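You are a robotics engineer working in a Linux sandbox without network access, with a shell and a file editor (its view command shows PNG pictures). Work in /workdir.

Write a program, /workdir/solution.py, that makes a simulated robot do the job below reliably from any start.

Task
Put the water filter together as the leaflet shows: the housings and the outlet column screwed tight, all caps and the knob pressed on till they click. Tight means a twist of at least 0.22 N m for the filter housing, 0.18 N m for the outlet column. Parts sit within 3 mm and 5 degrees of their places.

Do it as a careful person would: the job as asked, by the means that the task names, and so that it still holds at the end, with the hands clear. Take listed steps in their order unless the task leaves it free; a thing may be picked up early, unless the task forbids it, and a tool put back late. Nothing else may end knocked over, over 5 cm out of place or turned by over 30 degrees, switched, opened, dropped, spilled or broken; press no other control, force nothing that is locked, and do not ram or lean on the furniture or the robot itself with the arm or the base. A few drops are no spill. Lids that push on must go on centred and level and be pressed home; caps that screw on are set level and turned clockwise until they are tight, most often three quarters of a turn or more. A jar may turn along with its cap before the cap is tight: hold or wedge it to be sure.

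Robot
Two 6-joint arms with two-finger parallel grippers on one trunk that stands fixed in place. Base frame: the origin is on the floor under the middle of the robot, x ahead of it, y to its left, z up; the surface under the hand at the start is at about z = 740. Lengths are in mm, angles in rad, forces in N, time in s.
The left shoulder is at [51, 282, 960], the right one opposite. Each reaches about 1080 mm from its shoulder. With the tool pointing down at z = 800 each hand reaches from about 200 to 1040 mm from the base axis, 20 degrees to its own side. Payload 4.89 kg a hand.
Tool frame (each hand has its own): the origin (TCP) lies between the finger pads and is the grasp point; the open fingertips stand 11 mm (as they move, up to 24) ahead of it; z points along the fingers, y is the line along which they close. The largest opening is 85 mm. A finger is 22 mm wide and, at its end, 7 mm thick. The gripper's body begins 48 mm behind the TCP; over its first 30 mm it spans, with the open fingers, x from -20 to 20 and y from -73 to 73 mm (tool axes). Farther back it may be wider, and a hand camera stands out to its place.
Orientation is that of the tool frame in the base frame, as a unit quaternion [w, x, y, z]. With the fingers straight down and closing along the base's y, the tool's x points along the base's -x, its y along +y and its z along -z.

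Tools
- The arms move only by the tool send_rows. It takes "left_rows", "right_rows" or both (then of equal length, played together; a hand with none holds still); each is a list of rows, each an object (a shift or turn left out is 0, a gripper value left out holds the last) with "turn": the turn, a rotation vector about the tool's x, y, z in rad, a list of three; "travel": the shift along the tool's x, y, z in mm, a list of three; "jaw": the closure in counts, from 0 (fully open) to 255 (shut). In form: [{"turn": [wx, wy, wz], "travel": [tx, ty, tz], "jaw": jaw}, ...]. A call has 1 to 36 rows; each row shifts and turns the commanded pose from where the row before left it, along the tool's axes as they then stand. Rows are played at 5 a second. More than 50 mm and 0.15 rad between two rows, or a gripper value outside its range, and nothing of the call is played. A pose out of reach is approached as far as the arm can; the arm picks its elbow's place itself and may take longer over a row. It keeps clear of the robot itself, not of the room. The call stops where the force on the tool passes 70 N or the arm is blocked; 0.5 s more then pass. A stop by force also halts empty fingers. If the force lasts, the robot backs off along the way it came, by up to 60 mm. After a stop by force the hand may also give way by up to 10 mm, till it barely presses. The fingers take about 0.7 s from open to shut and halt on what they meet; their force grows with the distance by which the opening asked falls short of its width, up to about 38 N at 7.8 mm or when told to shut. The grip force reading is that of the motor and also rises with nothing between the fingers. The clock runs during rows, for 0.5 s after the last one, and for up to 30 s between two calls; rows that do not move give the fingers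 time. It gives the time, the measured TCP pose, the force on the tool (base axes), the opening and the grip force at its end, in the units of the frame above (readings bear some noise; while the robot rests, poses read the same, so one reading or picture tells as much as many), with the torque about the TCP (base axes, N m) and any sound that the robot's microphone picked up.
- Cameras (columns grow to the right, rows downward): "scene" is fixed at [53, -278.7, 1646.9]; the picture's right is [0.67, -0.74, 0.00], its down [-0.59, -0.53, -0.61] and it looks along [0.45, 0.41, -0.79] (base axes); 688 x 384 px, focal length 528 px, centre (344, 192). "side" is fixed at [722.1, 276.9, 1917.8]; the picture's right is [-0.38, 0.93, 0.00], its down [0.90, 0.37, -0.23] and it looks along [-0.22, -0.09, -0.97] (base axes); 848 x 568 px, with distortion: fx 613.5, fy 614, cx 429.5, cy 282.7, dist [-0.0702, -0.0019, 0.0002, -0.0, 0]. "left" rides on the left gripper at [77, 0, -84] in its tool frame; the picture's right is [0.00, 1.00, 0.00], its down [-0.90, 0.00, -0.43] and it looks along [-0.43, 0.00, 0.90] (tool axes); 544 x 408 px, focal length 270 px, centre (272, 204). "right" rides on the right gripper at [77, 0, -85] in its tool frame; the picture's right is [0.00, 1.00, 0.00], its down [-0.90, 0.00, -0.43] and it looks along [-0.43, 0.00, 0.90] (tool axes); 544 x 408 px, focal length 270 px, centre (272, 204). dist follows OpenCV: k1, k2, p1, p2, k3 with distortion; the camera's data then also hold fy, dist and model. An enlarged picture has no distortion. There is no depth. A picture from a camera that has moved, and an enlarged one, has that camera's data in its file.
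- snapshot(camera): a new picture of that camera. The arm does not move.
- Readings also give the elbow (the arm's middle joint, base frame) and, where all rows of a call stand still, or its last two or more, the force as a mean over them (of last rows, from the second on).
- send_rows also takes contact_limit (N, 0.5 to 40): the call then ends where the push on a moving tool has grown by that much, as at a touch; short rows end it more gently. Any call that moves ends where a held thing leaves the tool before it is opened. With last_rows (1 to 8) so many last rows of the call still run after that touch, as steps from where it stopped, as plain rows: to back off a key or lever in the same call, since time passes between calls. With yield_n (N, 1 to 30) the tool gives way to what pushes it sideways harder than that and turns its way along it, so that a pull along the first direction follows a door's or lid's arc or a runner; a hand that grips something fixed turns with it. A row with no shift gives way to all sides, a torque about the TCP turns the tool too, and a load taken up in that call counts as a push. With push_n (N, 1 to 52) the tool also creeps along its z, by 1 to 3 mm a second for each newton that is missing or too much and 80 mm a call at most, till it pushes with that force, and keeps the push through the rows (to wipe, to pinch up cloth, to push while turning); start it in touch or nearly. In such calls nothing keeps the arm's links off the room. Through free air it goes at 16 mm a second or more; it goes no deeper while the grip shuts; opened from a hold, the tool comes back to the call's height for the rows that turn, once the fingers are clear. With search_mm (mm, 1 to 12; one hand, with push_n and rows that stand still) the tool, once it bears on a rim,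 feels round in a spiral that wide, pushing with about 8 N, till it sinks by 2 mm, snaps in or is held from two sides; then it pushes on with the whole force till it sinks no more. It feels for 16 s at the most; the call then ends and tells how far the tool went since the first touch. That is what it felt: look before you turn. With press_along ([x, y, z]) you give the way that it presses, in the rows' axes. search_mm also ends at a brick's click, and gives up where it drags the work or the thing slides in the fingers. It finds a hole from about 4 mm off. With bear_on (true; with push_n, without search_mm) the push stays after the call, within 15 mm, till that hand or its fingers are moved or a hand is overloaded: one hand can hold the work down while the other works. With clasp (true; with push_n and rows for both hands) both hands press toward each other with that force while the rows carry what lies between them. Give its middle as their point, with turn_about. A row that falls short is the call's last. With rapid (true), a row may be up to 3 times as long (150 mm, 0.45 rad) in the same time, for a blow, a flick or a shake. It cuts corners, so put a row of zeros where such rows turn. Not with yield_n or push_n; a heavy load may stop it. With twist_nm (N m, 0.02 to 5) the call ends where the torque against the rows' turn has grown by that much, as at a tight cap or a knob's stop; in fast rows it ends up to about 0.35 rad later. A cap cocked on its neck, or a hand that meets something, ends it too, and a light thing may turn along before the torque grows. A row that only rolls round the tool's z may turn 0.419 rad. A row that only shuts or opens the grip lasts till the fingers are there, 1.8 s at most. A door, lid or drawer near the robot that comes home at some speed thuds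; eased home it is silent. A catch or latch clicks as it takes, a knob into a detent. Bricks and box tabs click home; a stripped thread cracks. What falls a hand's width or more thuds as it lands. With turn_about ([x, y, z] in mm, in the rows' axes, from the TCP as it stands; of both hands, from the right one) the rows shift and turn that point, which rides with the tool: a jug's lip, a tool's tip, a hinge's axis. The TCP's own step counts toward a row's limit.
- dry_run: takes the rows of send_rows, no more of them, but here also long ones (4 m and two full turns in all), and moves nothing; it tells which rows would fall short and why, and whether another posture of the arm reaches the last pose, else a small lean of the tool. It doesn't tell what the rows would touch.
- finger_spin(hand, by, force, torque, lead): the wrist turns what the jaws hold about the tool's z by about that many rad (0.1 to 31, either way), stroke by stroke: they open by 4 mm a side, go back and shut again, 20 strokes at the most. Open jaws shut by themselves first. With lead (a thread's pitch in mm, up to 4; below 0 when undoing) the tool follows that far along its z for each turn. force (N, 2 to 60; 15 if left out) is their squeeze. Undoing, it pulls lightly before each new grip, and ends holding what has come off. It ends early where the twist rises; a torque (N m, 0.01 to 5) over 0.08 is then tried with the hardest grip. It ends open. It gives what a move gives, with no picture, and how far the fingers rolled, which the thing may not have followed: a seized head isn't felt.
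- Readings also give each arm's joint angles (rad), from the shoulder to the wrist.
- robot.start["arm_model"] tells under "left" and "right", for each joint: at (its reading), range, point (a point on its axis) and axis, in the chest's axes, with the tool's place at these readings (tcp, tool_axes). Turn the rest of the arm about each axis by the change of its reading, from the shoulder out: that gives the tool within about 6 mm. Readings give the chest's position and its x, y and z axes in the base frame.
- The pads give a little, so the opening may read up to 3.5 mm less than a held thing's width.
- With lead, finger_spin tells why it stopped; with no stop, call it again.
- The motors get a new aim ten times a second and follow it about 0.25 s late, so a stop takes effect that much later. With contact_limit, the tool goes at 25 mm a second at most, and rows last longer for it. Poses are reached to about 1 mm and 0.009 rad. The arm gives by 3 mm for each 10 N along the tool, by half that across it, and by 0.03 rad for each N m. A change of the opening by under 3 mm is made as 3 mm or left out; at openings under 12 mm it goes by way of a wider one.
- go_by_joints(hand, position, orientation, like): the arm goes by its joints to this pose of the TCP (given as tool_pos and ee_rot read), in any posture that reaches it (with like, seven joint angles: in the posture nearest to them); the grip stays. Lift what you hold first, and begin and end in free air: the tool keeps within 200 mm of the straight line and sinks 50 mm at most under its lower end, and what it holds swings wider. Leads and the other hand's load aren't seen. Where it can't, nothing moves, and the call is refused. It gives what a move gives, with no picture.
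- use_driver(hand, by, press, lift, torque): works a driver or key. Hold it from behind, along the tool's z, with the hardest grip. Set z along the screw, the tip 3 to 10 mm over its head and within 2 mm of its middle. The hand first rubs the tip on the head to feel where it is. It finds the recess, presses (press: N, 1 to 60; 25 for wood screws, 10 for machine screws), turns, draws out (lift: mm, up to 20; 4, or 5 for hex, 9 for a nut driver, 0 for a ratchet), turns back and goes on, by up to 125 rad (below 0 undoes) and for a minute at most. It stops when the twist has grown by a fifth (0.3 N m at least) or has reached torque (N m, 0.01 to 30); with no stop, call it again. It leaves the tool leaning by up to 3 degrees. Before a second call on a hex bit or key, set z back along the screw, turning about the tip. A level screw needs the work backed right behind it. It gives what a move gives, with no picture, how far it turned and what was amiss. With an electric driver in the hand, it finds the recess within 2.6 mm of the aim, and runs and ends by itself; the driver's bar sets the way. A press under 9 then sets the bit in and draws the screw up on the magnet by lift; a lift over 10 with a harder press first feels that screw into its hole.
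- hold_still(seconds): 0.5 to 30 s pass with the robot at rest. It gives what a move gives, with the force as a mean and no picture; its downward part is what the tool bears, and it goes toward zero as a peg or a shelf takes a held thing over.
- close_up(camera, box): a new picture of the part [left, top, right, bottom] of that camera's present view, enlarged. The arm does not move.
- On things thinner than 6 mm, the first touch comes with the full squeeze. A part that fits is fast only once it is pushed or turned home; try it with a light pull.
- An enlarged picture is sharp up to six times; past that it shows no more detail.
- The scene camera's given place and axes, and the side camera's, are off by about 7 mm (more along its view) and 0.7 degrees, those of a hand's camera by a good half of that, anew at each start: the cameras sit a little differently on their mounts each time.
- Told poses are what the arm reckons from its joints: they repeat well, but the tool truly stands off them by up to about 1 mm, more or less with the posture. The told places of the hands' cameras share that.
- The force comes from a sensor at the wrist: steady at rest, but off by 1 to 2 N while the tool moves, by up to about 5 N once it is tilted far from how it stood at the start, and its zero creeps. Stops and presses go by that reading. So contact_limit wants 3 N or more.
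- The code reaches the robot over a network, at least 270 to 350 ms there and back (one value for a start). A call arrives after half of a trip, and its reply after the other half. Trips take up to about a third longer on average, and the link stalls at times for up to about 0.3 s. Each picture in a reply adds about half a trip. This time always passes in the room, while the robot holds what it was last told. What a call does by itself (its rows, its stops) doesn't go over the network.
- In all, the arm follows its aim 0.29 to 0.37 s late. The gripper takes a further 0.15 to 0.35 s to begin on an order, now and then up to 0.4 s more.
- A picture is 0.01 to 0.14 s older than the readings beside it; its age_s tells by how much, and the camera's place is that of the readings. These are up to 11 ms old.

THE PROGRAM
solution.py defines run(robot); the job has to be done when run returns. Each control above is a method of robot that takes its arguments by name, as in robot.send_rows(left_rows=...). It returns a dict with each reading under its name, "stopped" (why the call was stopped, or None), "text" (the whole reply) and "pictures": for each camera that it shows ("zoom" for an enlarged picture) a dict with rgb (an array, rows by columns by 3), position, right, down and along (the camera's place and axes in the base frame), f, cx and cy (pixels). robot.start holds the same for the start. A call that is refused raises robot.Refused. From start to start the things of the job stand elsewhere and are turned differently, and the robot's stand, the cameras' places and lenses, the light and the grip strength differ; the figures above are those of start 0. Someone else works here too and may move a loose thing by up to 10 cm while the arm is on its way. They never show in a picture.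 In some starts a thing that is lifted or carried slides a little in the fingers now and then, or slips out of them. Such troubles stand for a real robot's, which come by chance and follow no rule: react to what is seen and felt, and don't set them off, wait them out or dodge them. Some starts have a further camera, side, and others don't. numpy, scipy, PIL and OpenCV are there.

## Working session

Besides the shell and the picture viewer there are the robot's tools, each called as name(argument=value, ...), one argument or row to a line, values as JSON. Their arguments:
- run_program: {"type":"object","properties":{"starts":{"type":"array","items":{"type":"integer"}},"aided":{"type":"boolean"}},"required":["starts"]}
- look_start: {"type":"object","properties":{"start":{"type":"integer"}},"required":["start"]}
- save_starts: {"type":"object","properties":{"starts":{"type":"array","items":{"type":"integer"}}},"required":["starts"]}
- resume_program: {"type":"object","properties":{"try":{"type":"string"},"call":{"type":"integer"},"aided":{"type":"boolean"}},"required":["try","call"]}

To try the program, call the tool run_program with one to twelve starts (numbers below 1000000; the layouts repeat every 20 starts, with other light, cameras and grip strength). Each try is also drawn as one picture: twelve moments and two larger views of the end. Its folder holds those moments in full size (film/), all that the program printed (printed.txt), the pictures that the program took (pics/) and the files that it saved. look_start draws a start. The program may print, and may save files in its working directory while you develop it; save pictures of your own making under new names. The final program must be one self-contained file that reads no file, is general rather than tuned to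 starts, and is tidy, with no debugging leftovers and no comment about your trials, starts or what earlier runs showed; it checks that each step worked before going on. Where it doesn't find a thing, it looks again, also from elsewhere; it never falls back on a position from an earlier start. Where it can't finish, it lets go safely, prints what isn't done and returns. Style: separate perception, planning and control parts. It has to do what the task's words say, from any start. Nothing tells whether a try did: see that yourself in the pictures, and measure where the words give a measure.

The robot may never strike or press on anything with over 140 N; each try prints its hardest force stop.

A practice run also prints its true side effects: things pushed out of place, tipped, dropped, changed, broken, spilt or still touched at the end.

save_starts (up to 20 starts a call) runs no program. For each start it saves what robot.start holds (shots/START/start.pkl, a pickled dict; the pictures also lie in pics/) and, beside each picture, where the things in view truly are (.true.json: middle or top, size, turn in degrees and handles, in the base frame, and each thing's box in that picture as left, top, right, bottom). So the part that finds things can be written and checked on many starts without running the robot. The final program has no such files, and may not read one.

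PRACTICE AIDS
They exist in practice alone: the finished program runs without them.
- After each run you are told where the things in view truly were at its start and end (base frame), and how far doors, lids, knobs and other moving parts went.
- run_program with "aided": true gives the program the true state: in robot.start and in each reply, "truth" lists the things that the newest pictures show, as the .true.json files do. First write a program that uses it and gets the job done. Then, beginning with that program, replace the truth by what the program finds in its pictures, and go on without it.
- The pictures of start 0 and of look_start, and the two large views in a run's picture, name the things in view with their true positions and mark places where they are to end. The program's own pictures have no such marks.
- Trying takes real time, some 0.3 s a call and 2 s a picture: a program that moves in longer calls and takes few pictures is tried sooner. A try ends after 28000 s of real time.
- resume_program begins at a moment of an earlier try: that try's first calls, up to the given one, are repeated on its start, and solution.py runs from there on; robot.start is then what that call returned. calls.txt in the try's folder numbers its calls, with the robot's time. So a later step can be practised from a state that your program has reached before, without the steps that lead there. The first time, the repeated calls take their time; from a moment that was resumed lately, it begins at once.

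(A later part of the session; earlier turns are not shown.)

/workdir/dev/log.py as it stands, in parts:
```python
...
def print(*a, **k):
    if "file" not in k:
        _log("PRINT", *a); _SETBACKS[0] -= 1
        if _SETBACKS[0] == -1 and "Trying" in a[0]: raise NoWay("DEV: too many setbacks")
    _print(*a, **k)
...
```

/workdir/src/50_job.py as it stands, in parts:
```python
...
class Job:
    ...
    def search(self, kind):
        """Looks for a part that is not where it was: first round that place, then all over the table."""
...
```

```bash
cd /workdir && cat > dev/d2.py <<'EOF'
import re,sys
def block(run,c):
    for blk in open('/workdir/runs/%s/log.txt'%run).read().split('==== TEST ')[1:]:
        if re.search(r'c%s t\d+ +DROPPED'%c,blk): return blk
for a in sys.argv[2:]:
    st,c=a.split(':'); blk=block('%s_start%s'%(sys.argv[1],st),c); kind=blk.split(' real')[0]; print('#####',a,kind)
    key=kind.split()[0] if kind.split()[0]!='outlet' else kind.split()[1]
    n=0
    for l in blk[blk.index('DROPPED'):].split('\n'):
        if 'TRUE' in l and key not in l or 'touch' in l or 'on purpose' in l or 'take True' in l or 'SOCKET' in l: continue
        n+=1
        if n<=12 or 'RESULT' in l: print(re.sub(r'\s+',' ',re.sub(r' t\d+ ',' ',re.sub(r'real \d+|scale \S+','',l))).replace('.0,',',').replace('.0]',']')[:170])
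EOF
python3 dev/d2.py 026 0:393 11:456 12:321 16:141 2:355 4:507 1:561 11:56 16:251 6:451 18:80 4:336
```

```text
##### 0:393 inlet cap
DROPPED inlet cap at [479. 217.5 833.7]
c399 find inlet cap [([533, 64, 749], 0, 0.68)]
c399 inlet cap -160.0 left STAGE [518. 64. 766.] 0/-46 40.0 -> [491. 224. 766.] -15/-46 cost 4.0 
c401 sight v041 [539.18 62.59 740.69] d [ 6.66 -1.68 0.59] dyaw 0.0 sup 0.23 
c401 SETBACK the inlet cap is not where it was
c407 find inlet cap [([532, 67, 750], 1.6, 0.7)]
c424 find inlet cap [([532, 67, 750], 1.6, 0.71), ([553, -354, 781], 0, 0.16), ([536, -329, 750], 1.6, 0.13), ([546, -417, 782], 1.6, 0.11)]
c424 ==== RESULT inlet cap no grasp reaches the inlet cap
c424 
##### 11:456 inlet cap
DROPPED inlet cap at [406. -26.8 916.4]
c463 find inlet cap [([570, -23, 749], 0, 0.73), ([552, -32, 781], 0, 0.15)]
c463 inlet cap -160.0 left [570. -23. 768.] 0/0 40.0 -> [451. 38. 800.] -45/0 cost 0.0 
c465 sight v060 [569.8 -22.98 740.06] d [0.27 0.3 0. ] dyaw 0.0 sup 0.26 
c465 SETBACK the inlet cap is not where it was
c471 find inlet cap [([568, -22, 750], 1.6, 0.78)]
c488 find inlet cap [([568, -23, 750], 1.6, 0.78), ([403, -448, 782], 1.6, 0.24), ([387, -429, 749], 0, 0.21), ([415, -461, 750], 1.6, 0.14)]
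c488 ==== RESULT inlet cap no grasp reaches the inlet cap
c488 
##### 12:321 inlet cap
DROPPED inlet cap at [432.9 189.7 866.2]
c327 find inlet cap [([499, 53, 749], 0, 0.71)]
c327 inlet cap -160.0 left [499. 53. 768.] -30/0 40.0 -> [614. 439. 800.] 45/0 cost 0.0 
c329 sight v030 [498.25 53.55 740.03] d [-0.78 0.33 0.08] dyaw 0.0 sup 0.22 
c329 SETBACK the inlet cap is not where it was
c335 find inlet cap [([499, 54, 749], 0, 0.76)]
c352 find inlet cap [([499, 54, 750], 1.6, 0.74), ([486, -326, 750], 1.6, 0.24), ([502, -345, 781], 0, 0.19), ([469, -283, 782], 1.6, 0.06)]
c352 ==== RESULT inlet cap no grasp reaches the inlet cap
c352 
##### 16:141 inlet cap
DROPPED inlet cap at [599.8 311.9 838.8]
c147 find inlet cap [([457, 175, 749], 0, 0.8)]
c147 NUDGE inlet cap left [457. 175. 782.] 0/0 [-45. 0. 0.]
c149 sight v017 [466.52 182.77 740.28] d [9.05 8.22 0.28] dyaw 0.0 sup 0.31 
c149 socket said False true False
c161 find inlet cap [([437, 180, 750], 1.6, 0.62)]
c161 NUDGE inlet cap left [437. 180. 784.] -60/0 [-22.5 38.97 0. ]
c163 sight v018 [429.73 176.43 750.13] d [ 1.09 -2.07 -0.15] dyaw -7.3 sup 0.31 
c175 find inlet cap [([421, 197, 749], 0, 0.61)]
c175 seal -160.0 left STAGE [459. 250. 782.] 0/0 20.4 -> [457. 453. 766.] 30/0 cost 1.2 
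c177 sight v019 [451.64 228.8 755.75] d [-6.96 5.5 0.08] dyaw 0.0 sup 0.95 
c177 take False 20.4 0.1
c215 ==== RESULT inlet cap no grasp reaches the inlet cap
##### 2:355 inlet cap
DROPPED inlet cap at [ 592.9 -184.7 865.8]
c363 find inlet cap [([807, -261, 750], 1.6, 0.72), ([790, -261, 782], 1.6, 0.54), ([538, -397, 781], 0, 0.19), ([539, -377, 749], 0, 0.1)]
c363 inlet cap -160.0 right STAGE [ 809. -247. 767.] -99/-35 40.0 -> [ 653. -145. 763.] -60/55 cost 2.2 
c365 sight v050 [ 804.36 -268.36 749.65] d [-1.18 1.04 -0.29] dyaw -1.1 sup 0.39 
c371 held v051 d [ 5.9 -2.92 0.24] turn [ 0.25 19.15 0.04] sup 0.31 
c375 SETBACK something is in the way of the inlet cap
c376 held v052 d [ 4.44 -1.93 0.11] turn [ 0.18 11.62 0.02] sup 0.33 
c378 held v053 d [ 3.61 -1.13 0.65] turn [ 0.15 11.43 0.02] sup 0.27 
c382 inlet cap -160.0 right [ 680. -267. 767.] 75/11 40.0 -> [591. -4. 799.] 30/11 cost 1.8 
c384 sight v054 [ 686.03 -270.37 740.11] d [ 6.23 -1.13 0.11] dyaw 0.0 sup 0.21 
c384 SETBACK the inlet cap is not where it was
c390 find inlet cap [([685, -267, 749], 0, 0.72), ([531, -396, 781], 0, 0.26), ([571, -465, 782], 1.6, 0.14), ([552, -406, 749], 0, 0.13)]
c390 ==== RESULT inlet cap no grasp reaches the inlet cap
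##### 4:507 inlet cap
DROPPED inlet cap at [490.3 355.9 842.6]
c513 find inlet cap [([491, 356, 782], 1.6, 0.28)]
c513 inlet cap -160.0 left STAGE [492. 374. 798.] 87/45 40.0 -> [392. 311. 767.] 60/-45 cost 1.0 
c515 sight v065 [489.22 348.61 781.86] d [-1.23 1.9 -0.02] dyaw -7.6 sup 0.24 
c515 SETBACK the inlet cap is not where it was
c521 find inlet cap []
c538 find inlet cap [([403, -350, 781], 0, 0.25), ([384, -328, 750], 1.6, 0.2), ([419, -416, 782], 1.6, 0.17), ([401, -408, 782], 1.6, 0.1)]
c538 ==== RESULT inlet cap no grasp reaches the inlet cap
c538 
##### 1:561 retainer cap
DROPPED retainer cap at [575.7 216.5 931.8]
c567 find retainer cap [([531, 80, 754], 1.6, 0.5)]
c567 NUDGE retainer cap left [529. 85. 795.] -75/11 [-11.65 43.47 0. ]
c569 sight v073 [522.62 79.45 754.49] d [0.06 0.33 0.01] dyaw 0.4 sup 0.47 
c581 find retainer cap [([530, 91, 755], 1.6, 0.65)]
c581 NUDGE retainer cap left [529. 97. 795.] -75/11 [-11.65 43.47 0. ]
c583 sight v074 [521.55 89.76 754.64] d [-0.39 -0.84 -0.02] dyaw 0.5 sup 0.54 
c595 find retainer cap [([529, 101, 755], 1.6, 0.66)]
c595 NUDGE retainer cap left [528. 107. 795.] -75/11 [-11.65 43.47 0. ]
c597 sight v075 [520.95 100.07 754.54] d [-0.3 -0.7 -0. ] dyaw 1.7 sup 0.50 
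c609 find retainer cap [([529, 112, 755], 1.6, 0.66)]
c609 NUDGE retainer cap left [529. 112. 793.] -75/0 [-11.65 43.47 0. ]
c687 ==== RESULT retainer cap TOO MANY
##### 11:56 retainer cap
DROPPED retainer cap at [416.7 -56.5 912.6]
c64 find retainer cap [([508, -155, 754], 1.6, 0.71), ([458, -340, 786], 1.6, 0.1), ([441, -319, 787], 1.6, 0.05), ([468, -134, 786], 1.6, 0.03)]
c64 NUDGE retainer cap left [ 508. -155. 793.] -90/0 [ 22.5 -38.97 0. ]
c67 sight v002 [ 497.77 -161.89 754.47] d [-2.72 -3.13 0. ] dyaw -5.0 sup 0.81 
c80 find retainer cap [([517, -171, 755], 1.6, 0.71), ([473, -379, 787], 1.6, 0.18), ([471, -341, 786], 1.6, 0.1), ([492, -394, 755], 1.6, 0.06), ([440, -424, 748], 0, 0.
c80 retainer cap -100.0 left STAGE [ 505. -178. 765.] 30/-46 38.0 -> [365. -81. 765.] -90/-46 cost 6.1 
c81 SETBACK the left arm did not get there: the way is barred
c81 retainer cap -100.0 left STAGE [ 505. -178. 765.] -150/46 38.0 -> [491. -27. 765.] -180/45 cost 7.5 
c81 SETBACK the left arm did not get there: the way is barred
c81 retainer cap -100.0 left STAGE [ 505. -178. 765.] 30/-46 38.0 -> [365. -81. 765.] -90/-46 cost 10.6 
c81 SETBACK the left arm did not get there: the way is barred
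c81 retainer cap -100.0 left STAGE [ 505. -178. 765.] -150/46 38.0 -> [491. -27. 765.] -180/45 cost 12.5 
c81 ==== RESULT retainer cap TOO MANY
##### 16:251 retainer cap
DROPPED retainer cap at [623.8 215.5 949.5]
c257 find retainer cap []
c274 find retainer cap [([606, -262, 780], 0, 0.1), ([619, -530, 786], 1.6, 0.09), ([630, -588, 754], 1.6, 0.07), ([666, -264, 754], 1.6, 0.07), ([656, -338, 755], 1.6, 0
c274 ==== RESULT retainer cap the retainer cap is not to be seen
c274 
##### 6:451 retainer cap
DROPPED retainer cap at [513.2 343.8 950.4]
c457 find retainer cap []
c474 find retainer cap [([562, -263, 780], 0, 0.15), ([578, -590, 754], 1.6, 0.08), ([615, -333, 754], 1.6, 0.08), ([579, -539, 787], 1.6, 0.07), ([589, -304, 787], 1.6, 
c474 ==== RESULT retainer cap no grasp reaches the retainer cap
c474 
##### 18:80 retainer cap
DROPPED retainer cap at [596.2 108.1 948.8]
c82 TRUE retainer cap (655, 122, 754.0) 90 yaw -87.0 [734, 775]
c86 find retainer cap [([655, 125, 754], 1.6, 0.43)]
c86 NUDGE retainer cap left [655. 125. 793.] -90/0 [ 11.65 -43.47 0. ]
c88 sight v004 [646.1 123.03 754.48] d [-0.85 -1.59 0.07] dyaw -0.3 sup 0.86 
c96 TRUE retainer cap (656, 106, 754.0) 88 yaw 85.0 [736, 772]
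c100 find retainer cap [([655, 107, 754], 1.6, 0.55)]
c100 NUDGE retainer cap left [655. 107. 793.] -90/0 [11.65 43.47 0. ]
c102 sight v005 [646.75 106.63 754.6 ] d [-0.41 -0.63 0.11] dyaw 0.4 sup 0.81 
c110 TRUE retainer cap (657, 127, 754.0) 90 yaw -98.0 [735, 774]
c114 find retainer cap [([657, 128, 754], 1.6, 0.58)]
c114 NUDGE retainer cap left [657. 128. 793.] -90/0 [11.65 43.47 0. ]
c209 ==== RESULT retainer cap TOO MANY
##### 4:336 retainer cap
DROPPED retainer cap at [477.3 180.2 939.5]
c338 TRUE retainer cap (435, 43, 754.0) 88 yaw 84.0 [734, 775]
c342 find retainer cap [([434, 43, 755], 1.6, 0.58)]
c342 NUDGE retainer cap left [434. 43. 793.] -90/0 [-11.65 -43.47 0. ]
c344 sight v044 [427.52 43.46 754.67] d [1.31 0.16 0.06] dyaw -1.2 sup 0.61 
c352 TRUE retainer cap (433, 27, 754.0) 90 yaw -99.0 [737, 771]
c356 find retainer cap [([435, 26, 755], 1.6, 0.6), ([468, -264, 748], 0, 0.18), ([485, -290, 755], 1.6, 0.11)]
c356 NUDGE retainer cap left [429. 26. 795.] 0/11 [-11.65 -43.47 0. ]
c358 sight v045 [426.06 27.72 754.54] d [-1.11 1.35 0.01] dyaw -8.7 sup 0.58 
c366 TRUE retainer cap (433, 16, 754.0) 87 yaw -99.0 [734, 775]
c370 find retainer cap [([432, 15, 754], 1.6, 0.74), ([470, -279, 786], 1.6, 0.18), ([465, -245, 787], 1.6, 0.17)]
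c370 NUDGE retainer cap left [432. 15. 793.] -45/0 [-11.65 -43.47 0. ]
c419 ==== RESULT retainer cap TOO MANY
```

```bash
cd /workdir && sed -i 's/n<=12/n<=8/' dev/d2.py && python3 dev/d2.py 026 1:695 6:377 16:450 12:188 6:595 11:260 16:284 18:457 11:147 16:494 18:249 4:237 2:85 2:541 | cut -c1-150
```

```text
##### 1:695 carbon cartridge
DROPPED carbon cartridge at [ 582. 212.3 1026.9]
c697 TRUE carbon cartridge (651, 227, 760.0) 90 yaw 4.0 [736, 784]
c701 find carbon cartridge [([650, 228, 760], 1.6, 0.61), ([648, 260, 760], 1.6, 0.13), ([653, 193, 760], 1.6, 0.12), ([596, -25, 760], 1.6, 0.11)]
c701 NUDGE carbon cartridge left [644. 228. 806.] 0/11 [43.47 11.65 0. ]
c703 sight v083 [652.62 191.6 759.7 ] d [-0.46 -0.24 -0. ] dyaw -0.4 sup 0.48 
c711 TRUE carbon cartridge (649, 231, 759.0) 90 yaw 4.0 [735, 784]
c715 find carbon cartridge [([647, 232, 760], 1.6, 0.49), ([644, 265, 760], 1.6, 0.11), ([609, -10, 792], 1.6, 0.1), ([652, 196, 760], 1.6, 0.09)]
c715 NUDGE carbon cartridge left [647. 232. 804.] 0/0 [43.47 11.65 0. ]
c729 ==== RESULT carbon cartridge no grasp reaches the carbon cartridge
##### 6:377 knob
DROPPED knob at [ 515.2 99. 1000.1]
c383 find knob [([278, -4, 787], 1.6, 0.2), ([273, 144, 755], 1.6, 0.16), ([280, 119, 787], 1.6, 0.15), ([514, -4, 750], 0, 0.12)]
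c383 knob 146.0 left STAGE [274. 8. 798.] -74/-45 50.0 -> [374. -30. 763.] -30/45 cost 0.4 
c385 sight v050 [288.71 -30.22 787.12] d [ 7.76 -16.25 0.13] dyaw 3.4 sup 0.05 
c385 SETBACK the knob is not where it was
c391 find knob [([444, 4, 750], 0, 0.2), ([510, -6, 750], 0, 0.13), ([395, 189, 782], 0, 0.12), ([457, -34, 755], 1.6, 0.11)]
c391 knob 146.0 left [444. 4. 767.] -75/0 50.0 -> [515. 99. 940.] -15/0 cost 0.6 
c393 sight v051 [439.48 0.82 739.98] d [-4.57 -3.25 -0.03] dyaw -0.0 sup 0.20 
c444 ==== RESULT knob TOO MANY
##### 16:450 knob
DROPPED knob at [ 593.7 58.7 1000.4]
c456 find knob [([453, 180, 750], 0, 0.71), ([328, 95, 755], 1.6, 0.17), ([336, 58, 787], 1.6, 0.14), ([616, -17, 755], 1.6, 0.14)]
c456 NUDGE knob left [453. 180. 784.] 0/0 [-45. 0. 0.]
c458 sight v055 [462.22 172.63 740.19] d [ 8.76 -6.87 0.17] dyaw -0.0 sup 0.24 
c458 SETBACK the knob is not where it was
c464 find knob [([453, 179, 755], 1.6, 0.38), ([589, -29, 755], 1.6, 0.21), ([626, -31, 750], 0, 0.2), ([606, -11, 782], 0, 0.17)]
c464 outlet column 146.0 left STAGE [539. -25. 857.] -30/0 46.5 -> [ 715. -165. 857.] -30/0 cost 0.0 
c466 sight v056 [540.03 -25.26 740.16] d [ 0.61 -0.03 0.16] dyaw 0.0 sup 0.70 
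c485 ==== RESULT knob no grasp reaches the knob
##### 12:188 outlet column
DROPPED outlet column at [582.3 134.3 978. ]
c194 find outlet column [([654, 178, 753], 1.6, 0.62), ([663, 292, 753], 1.6, 0.48), ([635, 289, 753], 1.6, 0.39), ([633, 187, 753], 1.6, 0.35)]
c194 NUDGE outlet column left [648. 178. 792.] 0/11 [ 43.47 -11.65 0. ]
c196 sight v020 [644.68 105.88 753.29] d [-9.76 0.9 -0.03] dyaw -6.4 sup 0.66 
c208 find outlet column [([653, 178, 753], 1.6, 0.76), ([657, 292, 753], 1.6, 0.53), ([630, 286, 753], 1.6, 0.45), ([622, 186, 753], 1.6, 0.35)]
c208 NUDGE outlet column left [647. 178. 792.] 0/11 [ 43.47 -11.65 0. ]
c210 sight v021 [653.24 104.85 753.43] d [ 0.81 -0.04 0.05] dyaw 0.5 sup 0.70 
c222 find outlet column [([653, 178, 753], 1.6, 0.76), ([657, 292, 753], 1.6, 0.54), ([635, 288, 753], 1.6, 0.43), ([631, 191, 753], 1.6, 0.37)]
c314 ==== RESULT outlet column TOO MANY
##### 6:595 outlet column
DROPPED outlet column at [514.4 99.8 977.9]
c596 send_rows {} {'heard': 'thud'} [584.6, 189.4, 1030.4] F [-0.5, -0.2, 1.1] open 85.2
c601 find outlet column []
c618 find outlet column [([684, 638, 813], 0, 0.31), ([389, -394, 785], 1.6, 0.31), ([652, 646, 845], 0, 0.31), ([354, -350, 785], 1.6, 0.3)]
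c618 outlet column 146.0 left STAGE [682. 636. 856.] 60/-11 46.5 -> [713. -24. 856.] -30/-11 cost 1.2 
c621 sight v079 [669.76 632.24 739.89] d [-13.93 -6.17 -0.09] dyaw -0.0 sup 0.13 
c621 SETBACK the outlet column is not where it was
c627 find outlet column [([730, 723, 753], 1.6, 0.28), ([661, 646, 753], 1.6, 0.26), ([736, 645, 753], 1.6, 0.26), ([702, 740, 785], 1.6, 0.26)]
c627 ==== RESULT outlet column no grasp reaches the outlet column
##### 11:260 outlet washer
DROPPED outlet washer at [447.6 344. 850.8]
c262 TRUE outlet washer (381, 198, 742.0) 0 yaw -54.0 [740, 745]
c266 find outlet washer [([382, 199, 742], 0, 0.79)]
c266 NUDGE outlet washer left [376. 199. 771.] 0/11 [ -0. -45. 0.]
c268 sight v034 [382.07 199.05 739.9 ] d [ 0.35 -0.06 0.13] dyaw -0.0 sup 0.99 
c276 TRUE outlet washer (382, 192, 742.0) 0 yaw -57.0 [740, 745]
c280 find outlet washer [([382, 193, 742], 0, 0.82)]
c280 NUDGE outlet washer left [376. 193. 770.] 0/11 [ -0. -45. 0.]
c308 ==== RESULT outlet washer no grasp reaches the outlet washer
##### 16:284 outlet washer
DROPPED outlet washer at [614.2 60.9 846.3]
c286 TRUE outlet washer (530, 62, 742.0) 180 yaw -137.0 [740, 745]
c290 find outlet washer [([531, 61, 742], 0, 0.56)]
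c290 outlet washer 146.0 left STAGE [517. 65. 766.] -15/-37 48.0 -> [ 595. -130. 766.] 0/-37 cost 3.2 
c292 sight v031 [532.61 61.11 740. ] d [1.48 0.03 0.18] dyaw -0.0 sup 0.98 
c299 held v032 d [-4.37 -0.27 -7.87] turn [0.07 0.97 0. ] sup 0.28 
c303 outlet washer 146.0 left [ 610. -131. 764.] -30/0 48.0 -> [595. 59. 796.] -15/0 cost 0.1 
c305 sight v033 [ 611.93 -145.32 739.98] d [ 1.75 -14.4 0.01] dyaw 0.0 sup 0.02 
c372 ==== RESULT outlet washer TOO MANY
##### 18:457 outlet washer
DROPPED outlet washer at [604.1 -50.9 855.3]
c459 TRUE outlet washer (458, -73, 758.0) 0 yaw -93.0 [756, 761]
c464 find outlet washer [([458, -73, 743], 0, 0.9), ([540, -342, 774], 0, 0.06)]
c464 ==== RESULT outlet washer no grasp reaches the outlet washer
c464 
##### 11:147 riser pipe
DROPPED riser pipe at [451.6 97.2 935.1]
c149 TRUE riser pipe (425, 149, 788.0) 102 yaw 164.0 [770, 805]
c153 find riser pipe [([408, 144, 779], 1.6, 0.32), ([407, 237, 778], 1.6, 0.27), ([426, 148, 779], 1.6, 0.22), ([403, 252, 754], 1.6, 0.18), ([415, 1
c153 NUDGE riser pipe left [408. 144. 809.] 15/0 [-43.47 -11.65 0. ]
c155 sight v014 [395.96 100.58 778.53] d [-12.74 6.23 -0.15] dyaw 0.0 sup 0.45 
c165 find riser pipe [([407, 145, 778], 1.6, 0.25), ([404, 235, 778], 1.6, 0.24), ([402, 195, 790], 0, 0.05), ([393, 150, 822], 0, 0.04), ([409, 158, 
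c165 NUDGE riser pipe left [407. 145. 808.] -15/0 [-43.47 11.65 0. ]
c167 sight v015 [391.59 89.43 777.86] d [-12.58 -5.23 -0.03] dyaw 0.4 sup 0.38 
c197 ==== RESULT riser pipe TOO MANY
##### 16:494 riser pipe
DROPPED riser pipe at [638.8 301. 932.8]
c496 TRUE riser pipe (722, 272, 746.0) 90 yaw -7.0 [738, 754]
c500 find riser pipe [([723, 270, 746], 1.6, 0.74), ([715, 262, 778], 1.6, 0.32), ([701, 284, 822], 0, 0.08), ([707, 355, 746], 1.6, 0.05), ([647, 184
c500 ==== RESULT riser pipe no grasp reaches the riser pipe
c500 
##### 18:249 riser pipe
DROPPED riser pipe at [590.2 194.6 933.7]
c251 TRUE riser pipe (593, 231, 778.0) 90 yaw -52.0 [771, 785]
c255 find riser pipe [([634, 216, 778], 1.6, 0.25), ([637, 227, 754], 1.6, 0.18), ([655, 296, 778], 1.6, 0.12), ([593, 269, 754], 1.6, 0.11), ([583, 2
c255 riser pipe -100.0 left STAGE [632. 264. 798.] 93/45 32.0 -> [660. 220. 838.] 0/-45 cost 0.6 
c257 sight v021 [638.08 170.22 778.17] d [1.22 4.42 0.02] dyaw -0.3 sup 0.43 
c262 SETBACK the fingers missed the riser pipe
c262 riser pipe -100.0 left STAGE [634. 268. 798.] 93/45 32.0 -> [660. 220. 838.] 0/-45 cost 0.6 
c263 TRUE riser pipe (592, 226, 778.0) 90 yaw -65.0 [770, 786]
c319 ==== RESULT riser pipe TOO MANY
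##### 4:237 riser pipe
DROPPED riser pipe at [491. 209.7 937.1]
c239 TRUE riser pipe (413, 78, 746.0) 90 yaw 169.0 [738, 754]
c243 find riser pipe [([413, 83, 754], 1.6, 0.34), ([413, 72, 746], 1.6, 0.33), ([465, 138, 754], 1.6, 0.07), ([455, 133, 746], 1.6, 0.03), ([451, 113
c243 riser pipe -14.0 left STAGE [405. 47. 775.] -102/29 32.0 -> [400. 47. 768.] 90/29 cost 3.7 
c245 sight v029 [401.44 27.02 753.63] d [-0.68 -7.47 -0.24] dyaw 0.9 sup 0.87 
c245 take False 32.0 0.2
c245 riser pipe -14.0 left STAGE [404. 39. 775.] -101/29 32.0 -> [400. 47. 768.] 90/29 cost 3.4 
c247 sight v030 [401.23 26.64 753.42] d [-0.21 -0.39 -0.2 ] dyaw 0.0 sup 0.89 
c299 ==== RESULT riser pipe TOO MANY
##### 2:85 riser pipe
DROPPED riser pipe at [597.8 53.7 935.5]
c87 TRUE riser pipe (675, 35, 765.0) 114 yaw -119.0 [737, 793]
c91 find riser pipe [([673, 33, 746], 1.6, 0.1), ([680, 39, 746], 1.6, 0.0)]
c108 find riser pipe [([672, 38, 754], 1.6, 0.27), ([681, 45, 746], 1.6, 0.11), ([605, -622, 778], 1.6, 0.11), ([518, -503, 790], 0, 0.09), ([547, -62
c108 riser pipe -100.0 right STAGE [696. 37. 773.] -3/0 32.0 -> [680. -49. 765.] -90/-0 cost 1.3 
c110 sight v007 [615.9 29.73 753.88] d [ -5.78 -10.11 0.07] dyaw 5.5 sup 0.51 
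c110 take False 31.7 0.1
c110 riser pipe -100.0 right STAGE [690. 34. 773.] 3/0 32.0 -> [505. -71. 765.] 90/-0 cost 2.3 
c123 ==== RESULT riser pipe no free spot for the riser pipe
##### 2:541 seal
DROPPED seal at [605.6 79.2 844.7]
c543 TRUE housing seal (471, 268, 758.0) 0 yaw -88.0 [756, 761]
c543 TRUE housing seal (601, 59, 787.0) 26 yaw -88.0 [767, 806]
c547 find seal [([357, 24, 758], 0, 0.03), ([615, -56, 774], 0, 0.03), ([363, 78, 775], 0, 0.03), ([348, 125, 743], 0, 0.02), ([349, -55, 743], 0, 0.0
c564 find seal [([599, 59, 774], 0, 0.31), ([320, -276, 758], 0, 0.03), ([319, -559, 759], 0, 0.02), ([474, 270, 743], 0, 0.02), ([317, -426, 775], 0,
c564 ==== RESULT seal no grasp reaches the seal
c564 
```

```bash
cd /workdir && cat src/20_vision.py src/22_colour.py
```

```text
# ======================================================================================
# Perception: pictures, and fitting the kit's solids to their edges
# ======================================================================================

LEAST_SUPPORT, SURE_SUPPORT = 0.3, 0.55
FINE_BLUR = 1.2


def sample(image, uv, border=cv2.BORDER_REPLICATE):
    """Bilinear values of an image at pixel positions of any shape."""
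    flat = uv.reshape(-1, 2).astype(np.float32)
    count = len(flat)
    grid = np.resize(flat, (max(1, -(-count // 1024)), 1024, 2))
    values = cv2.remap(image, grid[..., 0], grid[..., 1], cv2.INTER_LINEAR, borderMode=border)
    return values.reshape((-1,) + image.shape[2:])[:count].reshape(uv.shape[:-1] + image.shape[2:])


class View:
    """A hand camera's picture. told is the camera's reported pose, pose the corrected one."""

    def __init__(self, picture, hand, correction, hand_pieces=()):
        axes = np.array([picture["right"], picture["down"], picture["along"]], float).T
        self.told = Pose(np.array(picture["position"], float), Rotation.from_matrix(axes).as_matrix())
        self.pose = self.told @ correction
        self.hand, self.hand_pieces = hand, list(hand_pieces)
        self.rgb = np.asarray(picture["rgb"])
        self.f = float(picture["f"])
        self.centre = np.array([picture["cx"], picture["cy"]], float) - 0.5
        self.size = np.array(self.rgb.shape[1::-1])
        self._gradients = {}

    def project(self, points, pose=None):
        q = (pose or self.pose).to_local(points)
        return self.centre + self.f * q[..., :2] / np.maximum(q[..., 2:], 1.0)

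    def contains(self, uv, margin=3):
        return ((uv >= margin) & (uv <= self.size - 1 - margin)).all(-1)

    def pixel_size(self, point):
        return max(self.pose.to_local(point)[2], 20.0) / self.f

    def gradients(self, blur):
        """Colour gradients (rows, columns, 3) along u and v, in units of their noise."""
        if blur not in self._gradients:
            smooth = cv2.GaussianBlur(np.sqrt(self.rgb.astype(np.float32) + 6), (0, 0), blur)
            gu, gv = cv2.Sobel(smooth, -1, 1, 0, ksize=1), cv2.Sobel(smooth, -1, 0, 1, ksize=1)
            noise = np.median(np.linalg.norm(gu[::3, ::3], axis=2)) + 0.03 / blur
            self._gradients = {key: kept for key, kept in self._gradients.items() if key == FINE_BLUR}
            self._gradients[blur] = gu / noise, gv / noise
        return self._gradients[blur]

    def hidden(self, points, pieces, margin):
        """Which points are out of sight behind the pieces."""
        toward = self.pose.p - points
        length = np.linalg.norm(toward, axis=1, keepdims=True)
        steps = np.r_[np.arange(1.0, 9.0, 1.0), np.arange(10.0, length.max(initial=12.0) - 15, 2.5)]
        steps = steps[steps > 4 * margin]
        ray = points[:, None] + np.minimum(steps[None, :], length - 15)[..., None] * (toward / length)[:, None]
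        return (distance_to(pieces, ray, limit=margin + 1) < margin).any(1)

    def outline(self, pieces, others=(), step_px=5.0):
        """The visible edge points of the pieces, and their tangents."""
        points, tangents = [], []
        for piece in pieces:
            step = step_px * self.pixel_size(piece.at.to_world(piece.sphere[0]))
            p, t = piece.edges(piece.at.to_local(self.pose.p), step)
            points.append(piece.at.to_world(p))
            tangents.append(t @ piece.at.R.T)
        points, tangents = np.concatenate(points), np.concatenate(tangents)
        keep = self.contains(self.project(points))
        keep[keep] = ~self.hidden(points[keep], [piece for piece in pieces if not piece.clear], -0.1)
        keep[keep] = ~self.hidden(points[keep], list(others) + self.hand_pieces, 0.3)
        return points[keep], tangents[keep]

    def normals(self, points, tangents):
        uv = self.project(points)
        along = unit(self.project(points + 0.1 * tangents) - uv + 1e-9)
        return uv, np.stack([along[:, 1], -along[:, 0]], 1)

    def edge_strength(self, uv, normals, blur, smear=(0.0,)):
        """How strongly the colour changes along the normals and not across them."""
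        gu, gv = self.gradients(blur)
        nu, nv = normals[..., :1], normals[..., 1:]
        tangents = np.concatenate([-nv, nu], -1)
        du = sum(sample(gu, uv + s * tangents) for s in smear) / len(smear)
        dv = sum(sample(gv, uv + s * tangents) for s in smear) / len(smear)
        along = np.linalg.norm(du * nu + dv * nv, axis=-1)
        across = np.linalg.norm(dv * nu - du * nv, axis=-1)
        return np.maximum(along - across, 0) * self.contains(uv, 1)

    def best_shift(self, points, tangents, reach_px):
        """The shift in the picture that lays the edge points best on edges, and its score."""
        stride = max(1, len(points) // 150)
        uv, normals = self.normals(points[::stride], tangents[::stride])
        shift, score = np.zeros(2), 0.0
        spacing = max(1.0, round(reach_px / 14))
        for reach, step in ((reach_px, spacing), (1.5 * spacing, max(0.5, spacing / 3))):
            line = step * np.arange(-math.ceil(reach / step), math.ceil(reach / step) + 1)
            shifts = shift + np.stack(np.meshgrid(line, line), -1).reshape(-1, 2)
            strength = self.edge_strength(uv + shifts[:, None], normals[None], max(FINE_BLUR, round(0.7 * step, 1)))
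            scores = (strength / (strength + 8)).mean(1)
            shift, score = shifts[scores.argmax()], scores.max()
        return shift, score

    def match_edges(self, points, tangents, window):
        """For each point the nearest clear edge along its normal: pixel, normal and weight."""
        uv, normals = self.normals(points, tangents)
        offsets = np.arange(-window - 0.5, window + 0.51, 0.5)
        lines = uv[:, None] + offsets[None, :, None] * normals[:, None]
        strength = self.edge_strength(lines, normals[:, None], FINE_BLUR, (-2.0, 0.0, 2.0))
        before, here, after = strength[:, :-2], strength[:, 1:-1], strength[:, 2:]
        peaks = here * (here >= before) * (here > after) * np.exp(-0.5 * (offsets[1:-1] / window) ** 2)
        rows, best = np.arange(len(uv)), peaks.argmax(1)
        a, b, c = before[rows, best], here[rows, best], after[rows, best]
        found = offsets[1:-1][best] + 0.25 * np.clip((c - a) / np.maximum(2 * b - a - c, 1e-6), -1, 1)
        weight = np.clip((b - 1.5) / 5, 0, 1) * (peaks[rows, best] > 0)
        return uv + found[:, None] * normals, normals, weight


@dataclass
class Fit:
    """A fitted pose, the share of its outline that lies on edges, and its size against the model's."""
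    pose: Pose
    support: float = 0.0
    scale: float = 1.0


def solve_motion(fit, guess, sigma, frame, sightings, noise):
    """One step toward the fit that lays model points on their matched edges.

    sigma tells how far its place, turn and size may differ from the guess.
    """
    pose = fit.pose
    offset = np.r_[frame.T @ (pose.p - guess.p), frame.T @ turn_of(pose.R @ guess.R.T), fit.scale - 1]
    normal_matrix, gradient = np.diag(1 / sigma ** 2), -offset / sigma ** 2
    for view, points, spokes, (edges, normals, weight) in sightings:
        uv = view.project(points)
        error = dot(edges - uv, normals)
        moves = [*frame.T, *(np.cross(axis, points - pose.p) for axis in frame.T), spokes]
        slope = np.stack([dot(view.project(points + 1e-3 * move) - uv, normals) / 1e-3 for move in moves], 1)
        weight = weight / (1 + (error / noise) ** 2) / 0.5 ** 2 * min(1.0, 60 / max(len(points), 1))
        normal_matrix += slope.T @ (slope * weight[:, None])
        gradient += slope.T @ (error * weight)
    step = np.linalg.solve(normal_matrix, gradient)
    return Fit(Pose(pose.p + frame @ step[:3], turn(frame @ step[3:6]) @ pose.R), 0.0, fit.scale + step[6])


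def fit_solid(views, model, guesses, sigma, reach, others=(), frame=np.eye(3), size_sigma=0.005):
    """Fit a rigid model to the edges in the views.

    The best of the guesses, shifted by up to reach mm in the first view, is refined; sigma holds
    how freely it moves along and about the axes of frame. others may hide it.
    """
    sigma = np.maximum(np.r_[sigma, size_sigma], 1e-5)
    first, best = views[0], None
    for guess in guesses:
        points, tangents = first.outline(placed(model, guess), others)
        if len(points) >= 8:
            shift, score = first.best_shift(points, tangents, reach / first.pixel_size(points.mean(0)))
            if best is None or score > best[0]:
                best = score, guess, points, shift
    if best is None:
        return Fit(guesses[0])
    _, guess, points, shift = best
    fit, local = Fit(guess), np.tile(guess.to_local(points), (2, 1))
    centre = local.mean(0)
    aims = np.tile(first.project(points) + shift, (2, 1)), np.repeat(np.eye(2), len(points), 0), 0.05 + 0 * local[:, 0]
    for _ in range(2):
        fit = solve_motion(fit, guess, sigma, frame, [(first, fit.pose.to_world(local), 0 * local, aims)], 1e4)

    def sighting(view, local, tangents, window):
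        points = fit.pose.to_world(centre + fit.scale * (local - centre))
        return view, points, (local - centre) @ fit.pose.R.T, view.match_edges(points, tangents @ fit.pose.R.T, window)

    for window, rounds in ((4.0, 2), (2.5, 3), (1.5, 3)):
        outlines = [(view, *view.outline(placed(model, fit.pose), others)) for view in views]
        outlines = [(view, fit.pose.to_local(p), t @ fit.pose.R) for view, p, t in outlines if len(p)]
        for _ in range(rounds):
            fit = solve_motion(fit, guess, sigma, frame, [sighting(*o, window) for o in outlines], window / 2)
    if outlines:
        fit.support = float(np.concatenate([sighting(*o, 1.5)[3][2] for o in outlines]).mean())
    return fit


# --------------------------------------------------------------------------------------
# Perception: colours, and telling a part by its looks
# --------------------------------------------------------------------------------------

def ramp(value, zero, one):
    return np.clip((value - zero) / (one - zero), 0, 1)


def tones(rgb):
    """Greenness, warmth and lightness of each pixel, on a log scale."""
    log = np.log(cv2.GaussianBlur(rgb.astype(np.float32), (0, 0), 0.8) + 8)
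    return log[..., 1] - (log[..., 0] + log[..., 2]) / 2, log[..., 0] - log[..., 2], log.mean(2)


def table_tone(views):
    """Greenness and warmth of the table top as one camera shows it."""
    green, warm, light = (np.concatenate([t[::3, ::3].ravel() for t in group])
                          for group in zip(*(tones(view.rgb) for view in views)))
    chosen = (light > np.percentile(light, 45)) & (green > np.percentile(green, 70))
    return np.median(green[chosen]), np.median(warm[chosen])


def colour_masks(view, tone):
    """For each named colour how well each pixel matches it, judged against the table's tone."""
    green, warm, light = tones(view.rgb)
    green, warm = green - tone[0], warm - tone[1]
    table = ramp(np.hypot(green / 0.03, warm / 0.12), 1.9, 0.9)
    bare = light[table > 0.9]
    light = light - (np.median(bare) if bare.size > 5000 else np.percentile(light, 70))
    grey = ramp(green, -0.025, -0.055) * ramp(green, -0.2, -0.14) * ramp(np.abs(warm), 0.3, 0.2)
    shaded = ramp(np.hypot((green - 0.035) / 0.03, (warm - 0.12) / 0.12), 1.9, 0.9) * ramp(light, -0.3, -0.5)
    table = np.maximum(table * ramp(light, -1.2, -0.9), shaded * ramp(light, -1.4, -1.1))
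    masks = {
        "table": table,
        "blue": ramp(warm, -0.4, -0.65),
        "bluish": ramp(warm, -0.15, -0.3) * ramp(green, -0.03, -0.07),
        "clear": ramp(warm, -0.08, -0.18) * ramp(green, -0.1, -0.07) * ramp(warm, -0.65, -0.4),
        "green": ramp(green, 0.12, 0.25) * ramp(np.abs(warm), 0.6, 0.4),
        "yellow": ramp(warm, 0.4, 0.8) * ramp(green, -0.02, 0.1),
        "red": ramp(warm, 0.3, 0.6) * ramp(green, -0.15, -0.25),
        "black": grey * ramp(light, -0.45, -1.05),
        "white": grey * ramp(light, -0.65, -0.3) * ramp(warm, -0.09, -0.04),
        "chrome": ramp(np.hypot(green / 0.03, warm / 0.07), 0.8, 1.7) * ramp(light, -1.4, -1.1)
        * ramp(np.abs(warm - 0.1), 0.3, 0.2) * ramp(green, 0.02, 0.0),
    }
    masks["mirror"] = np.maximum(masks["chrome"], ramp(np.hypot(green / 0.08, warm / 0.25), 1.5, 1.0))
    return {name: mask.astype(np.float16) for name, mask in masks.items()}


def silhouette(view, pieces):
    """1 for the pixels that the pieces cover."""
    total = np.zeros(view.rgb.shape[:2], np.uint8)

    def filled(points):
        mask = np.zeros_like(total)
        points = points[view.pose.to_local(points)[:, 2] > 8]
        if len(points):
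            cv2.fillConvexPoly(mask, cv2.convexHull((8 * view.project(points)).round().astype(np.int32)), 1, shift=3)
        return mask

    for piece in pieces:
        mask = filled(piece.at.to_world(piece.corners))
        if isinstance(piece, Round) and piece.bore:
            foot, top = (filled(piece.at.to_world(circle(piece.bore, h, 24))) for h in piece.span)
            mask &= 1 - (foot & top)
        total |= mask
    return total


def widened(mask, pixels):
    return cv2.distanceTransform(1 - mask, cv2.DIST_L2, 3) <= pixels


def unhidden(view, pieces):
    return ~widened(silhouette(view, pieces), 3 * view.f / LENS_F)


def jointly(scores):
    return np.prod(np.maximum(scores, 0), axis=0) ** (1 / len(scores))


def likeness(part, views, masks, clear):
    """How well the part's colours fill its outline, and end there, in the views' clear pixels."""
    sums = np.zeros((len(part.kind.patches), 4))
    for view, colours, usable in zip(views, masks, clear):
        pixel = view.pixel_size(part.middle)
        whole = silhouette(view, part.pieces)
        beyond = usable & ~widened(whole, 1.0 + 1.5 / pixel)
        for row, patch in zip(sums, part.kind.patches):
            piece = Round(((patch.radius, patch.low), (patch.radius, patch.high)), patch.bore, at=part.pose)
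            area = whole if len(sums) == 1 else silhouette(view, [piece])
            inside, around = (area > 0) & usable, widened(area, 7.0 / pixel) & beyond
            colour = np.float32(colours[patch.colour])
            row += np.array([colour[inside].sum(), inside.sum(), colour[around].sum(), around.sum()]) * pixel ** 2
    stands_out = np.array([patch.stands_out for patch in part.kind.patches])
    return float(jointly(sums[:, 0] / (sums[:, 1] + 10) - stands_out * sums[:, 2] / (sums[:, 3] + 10)))
```

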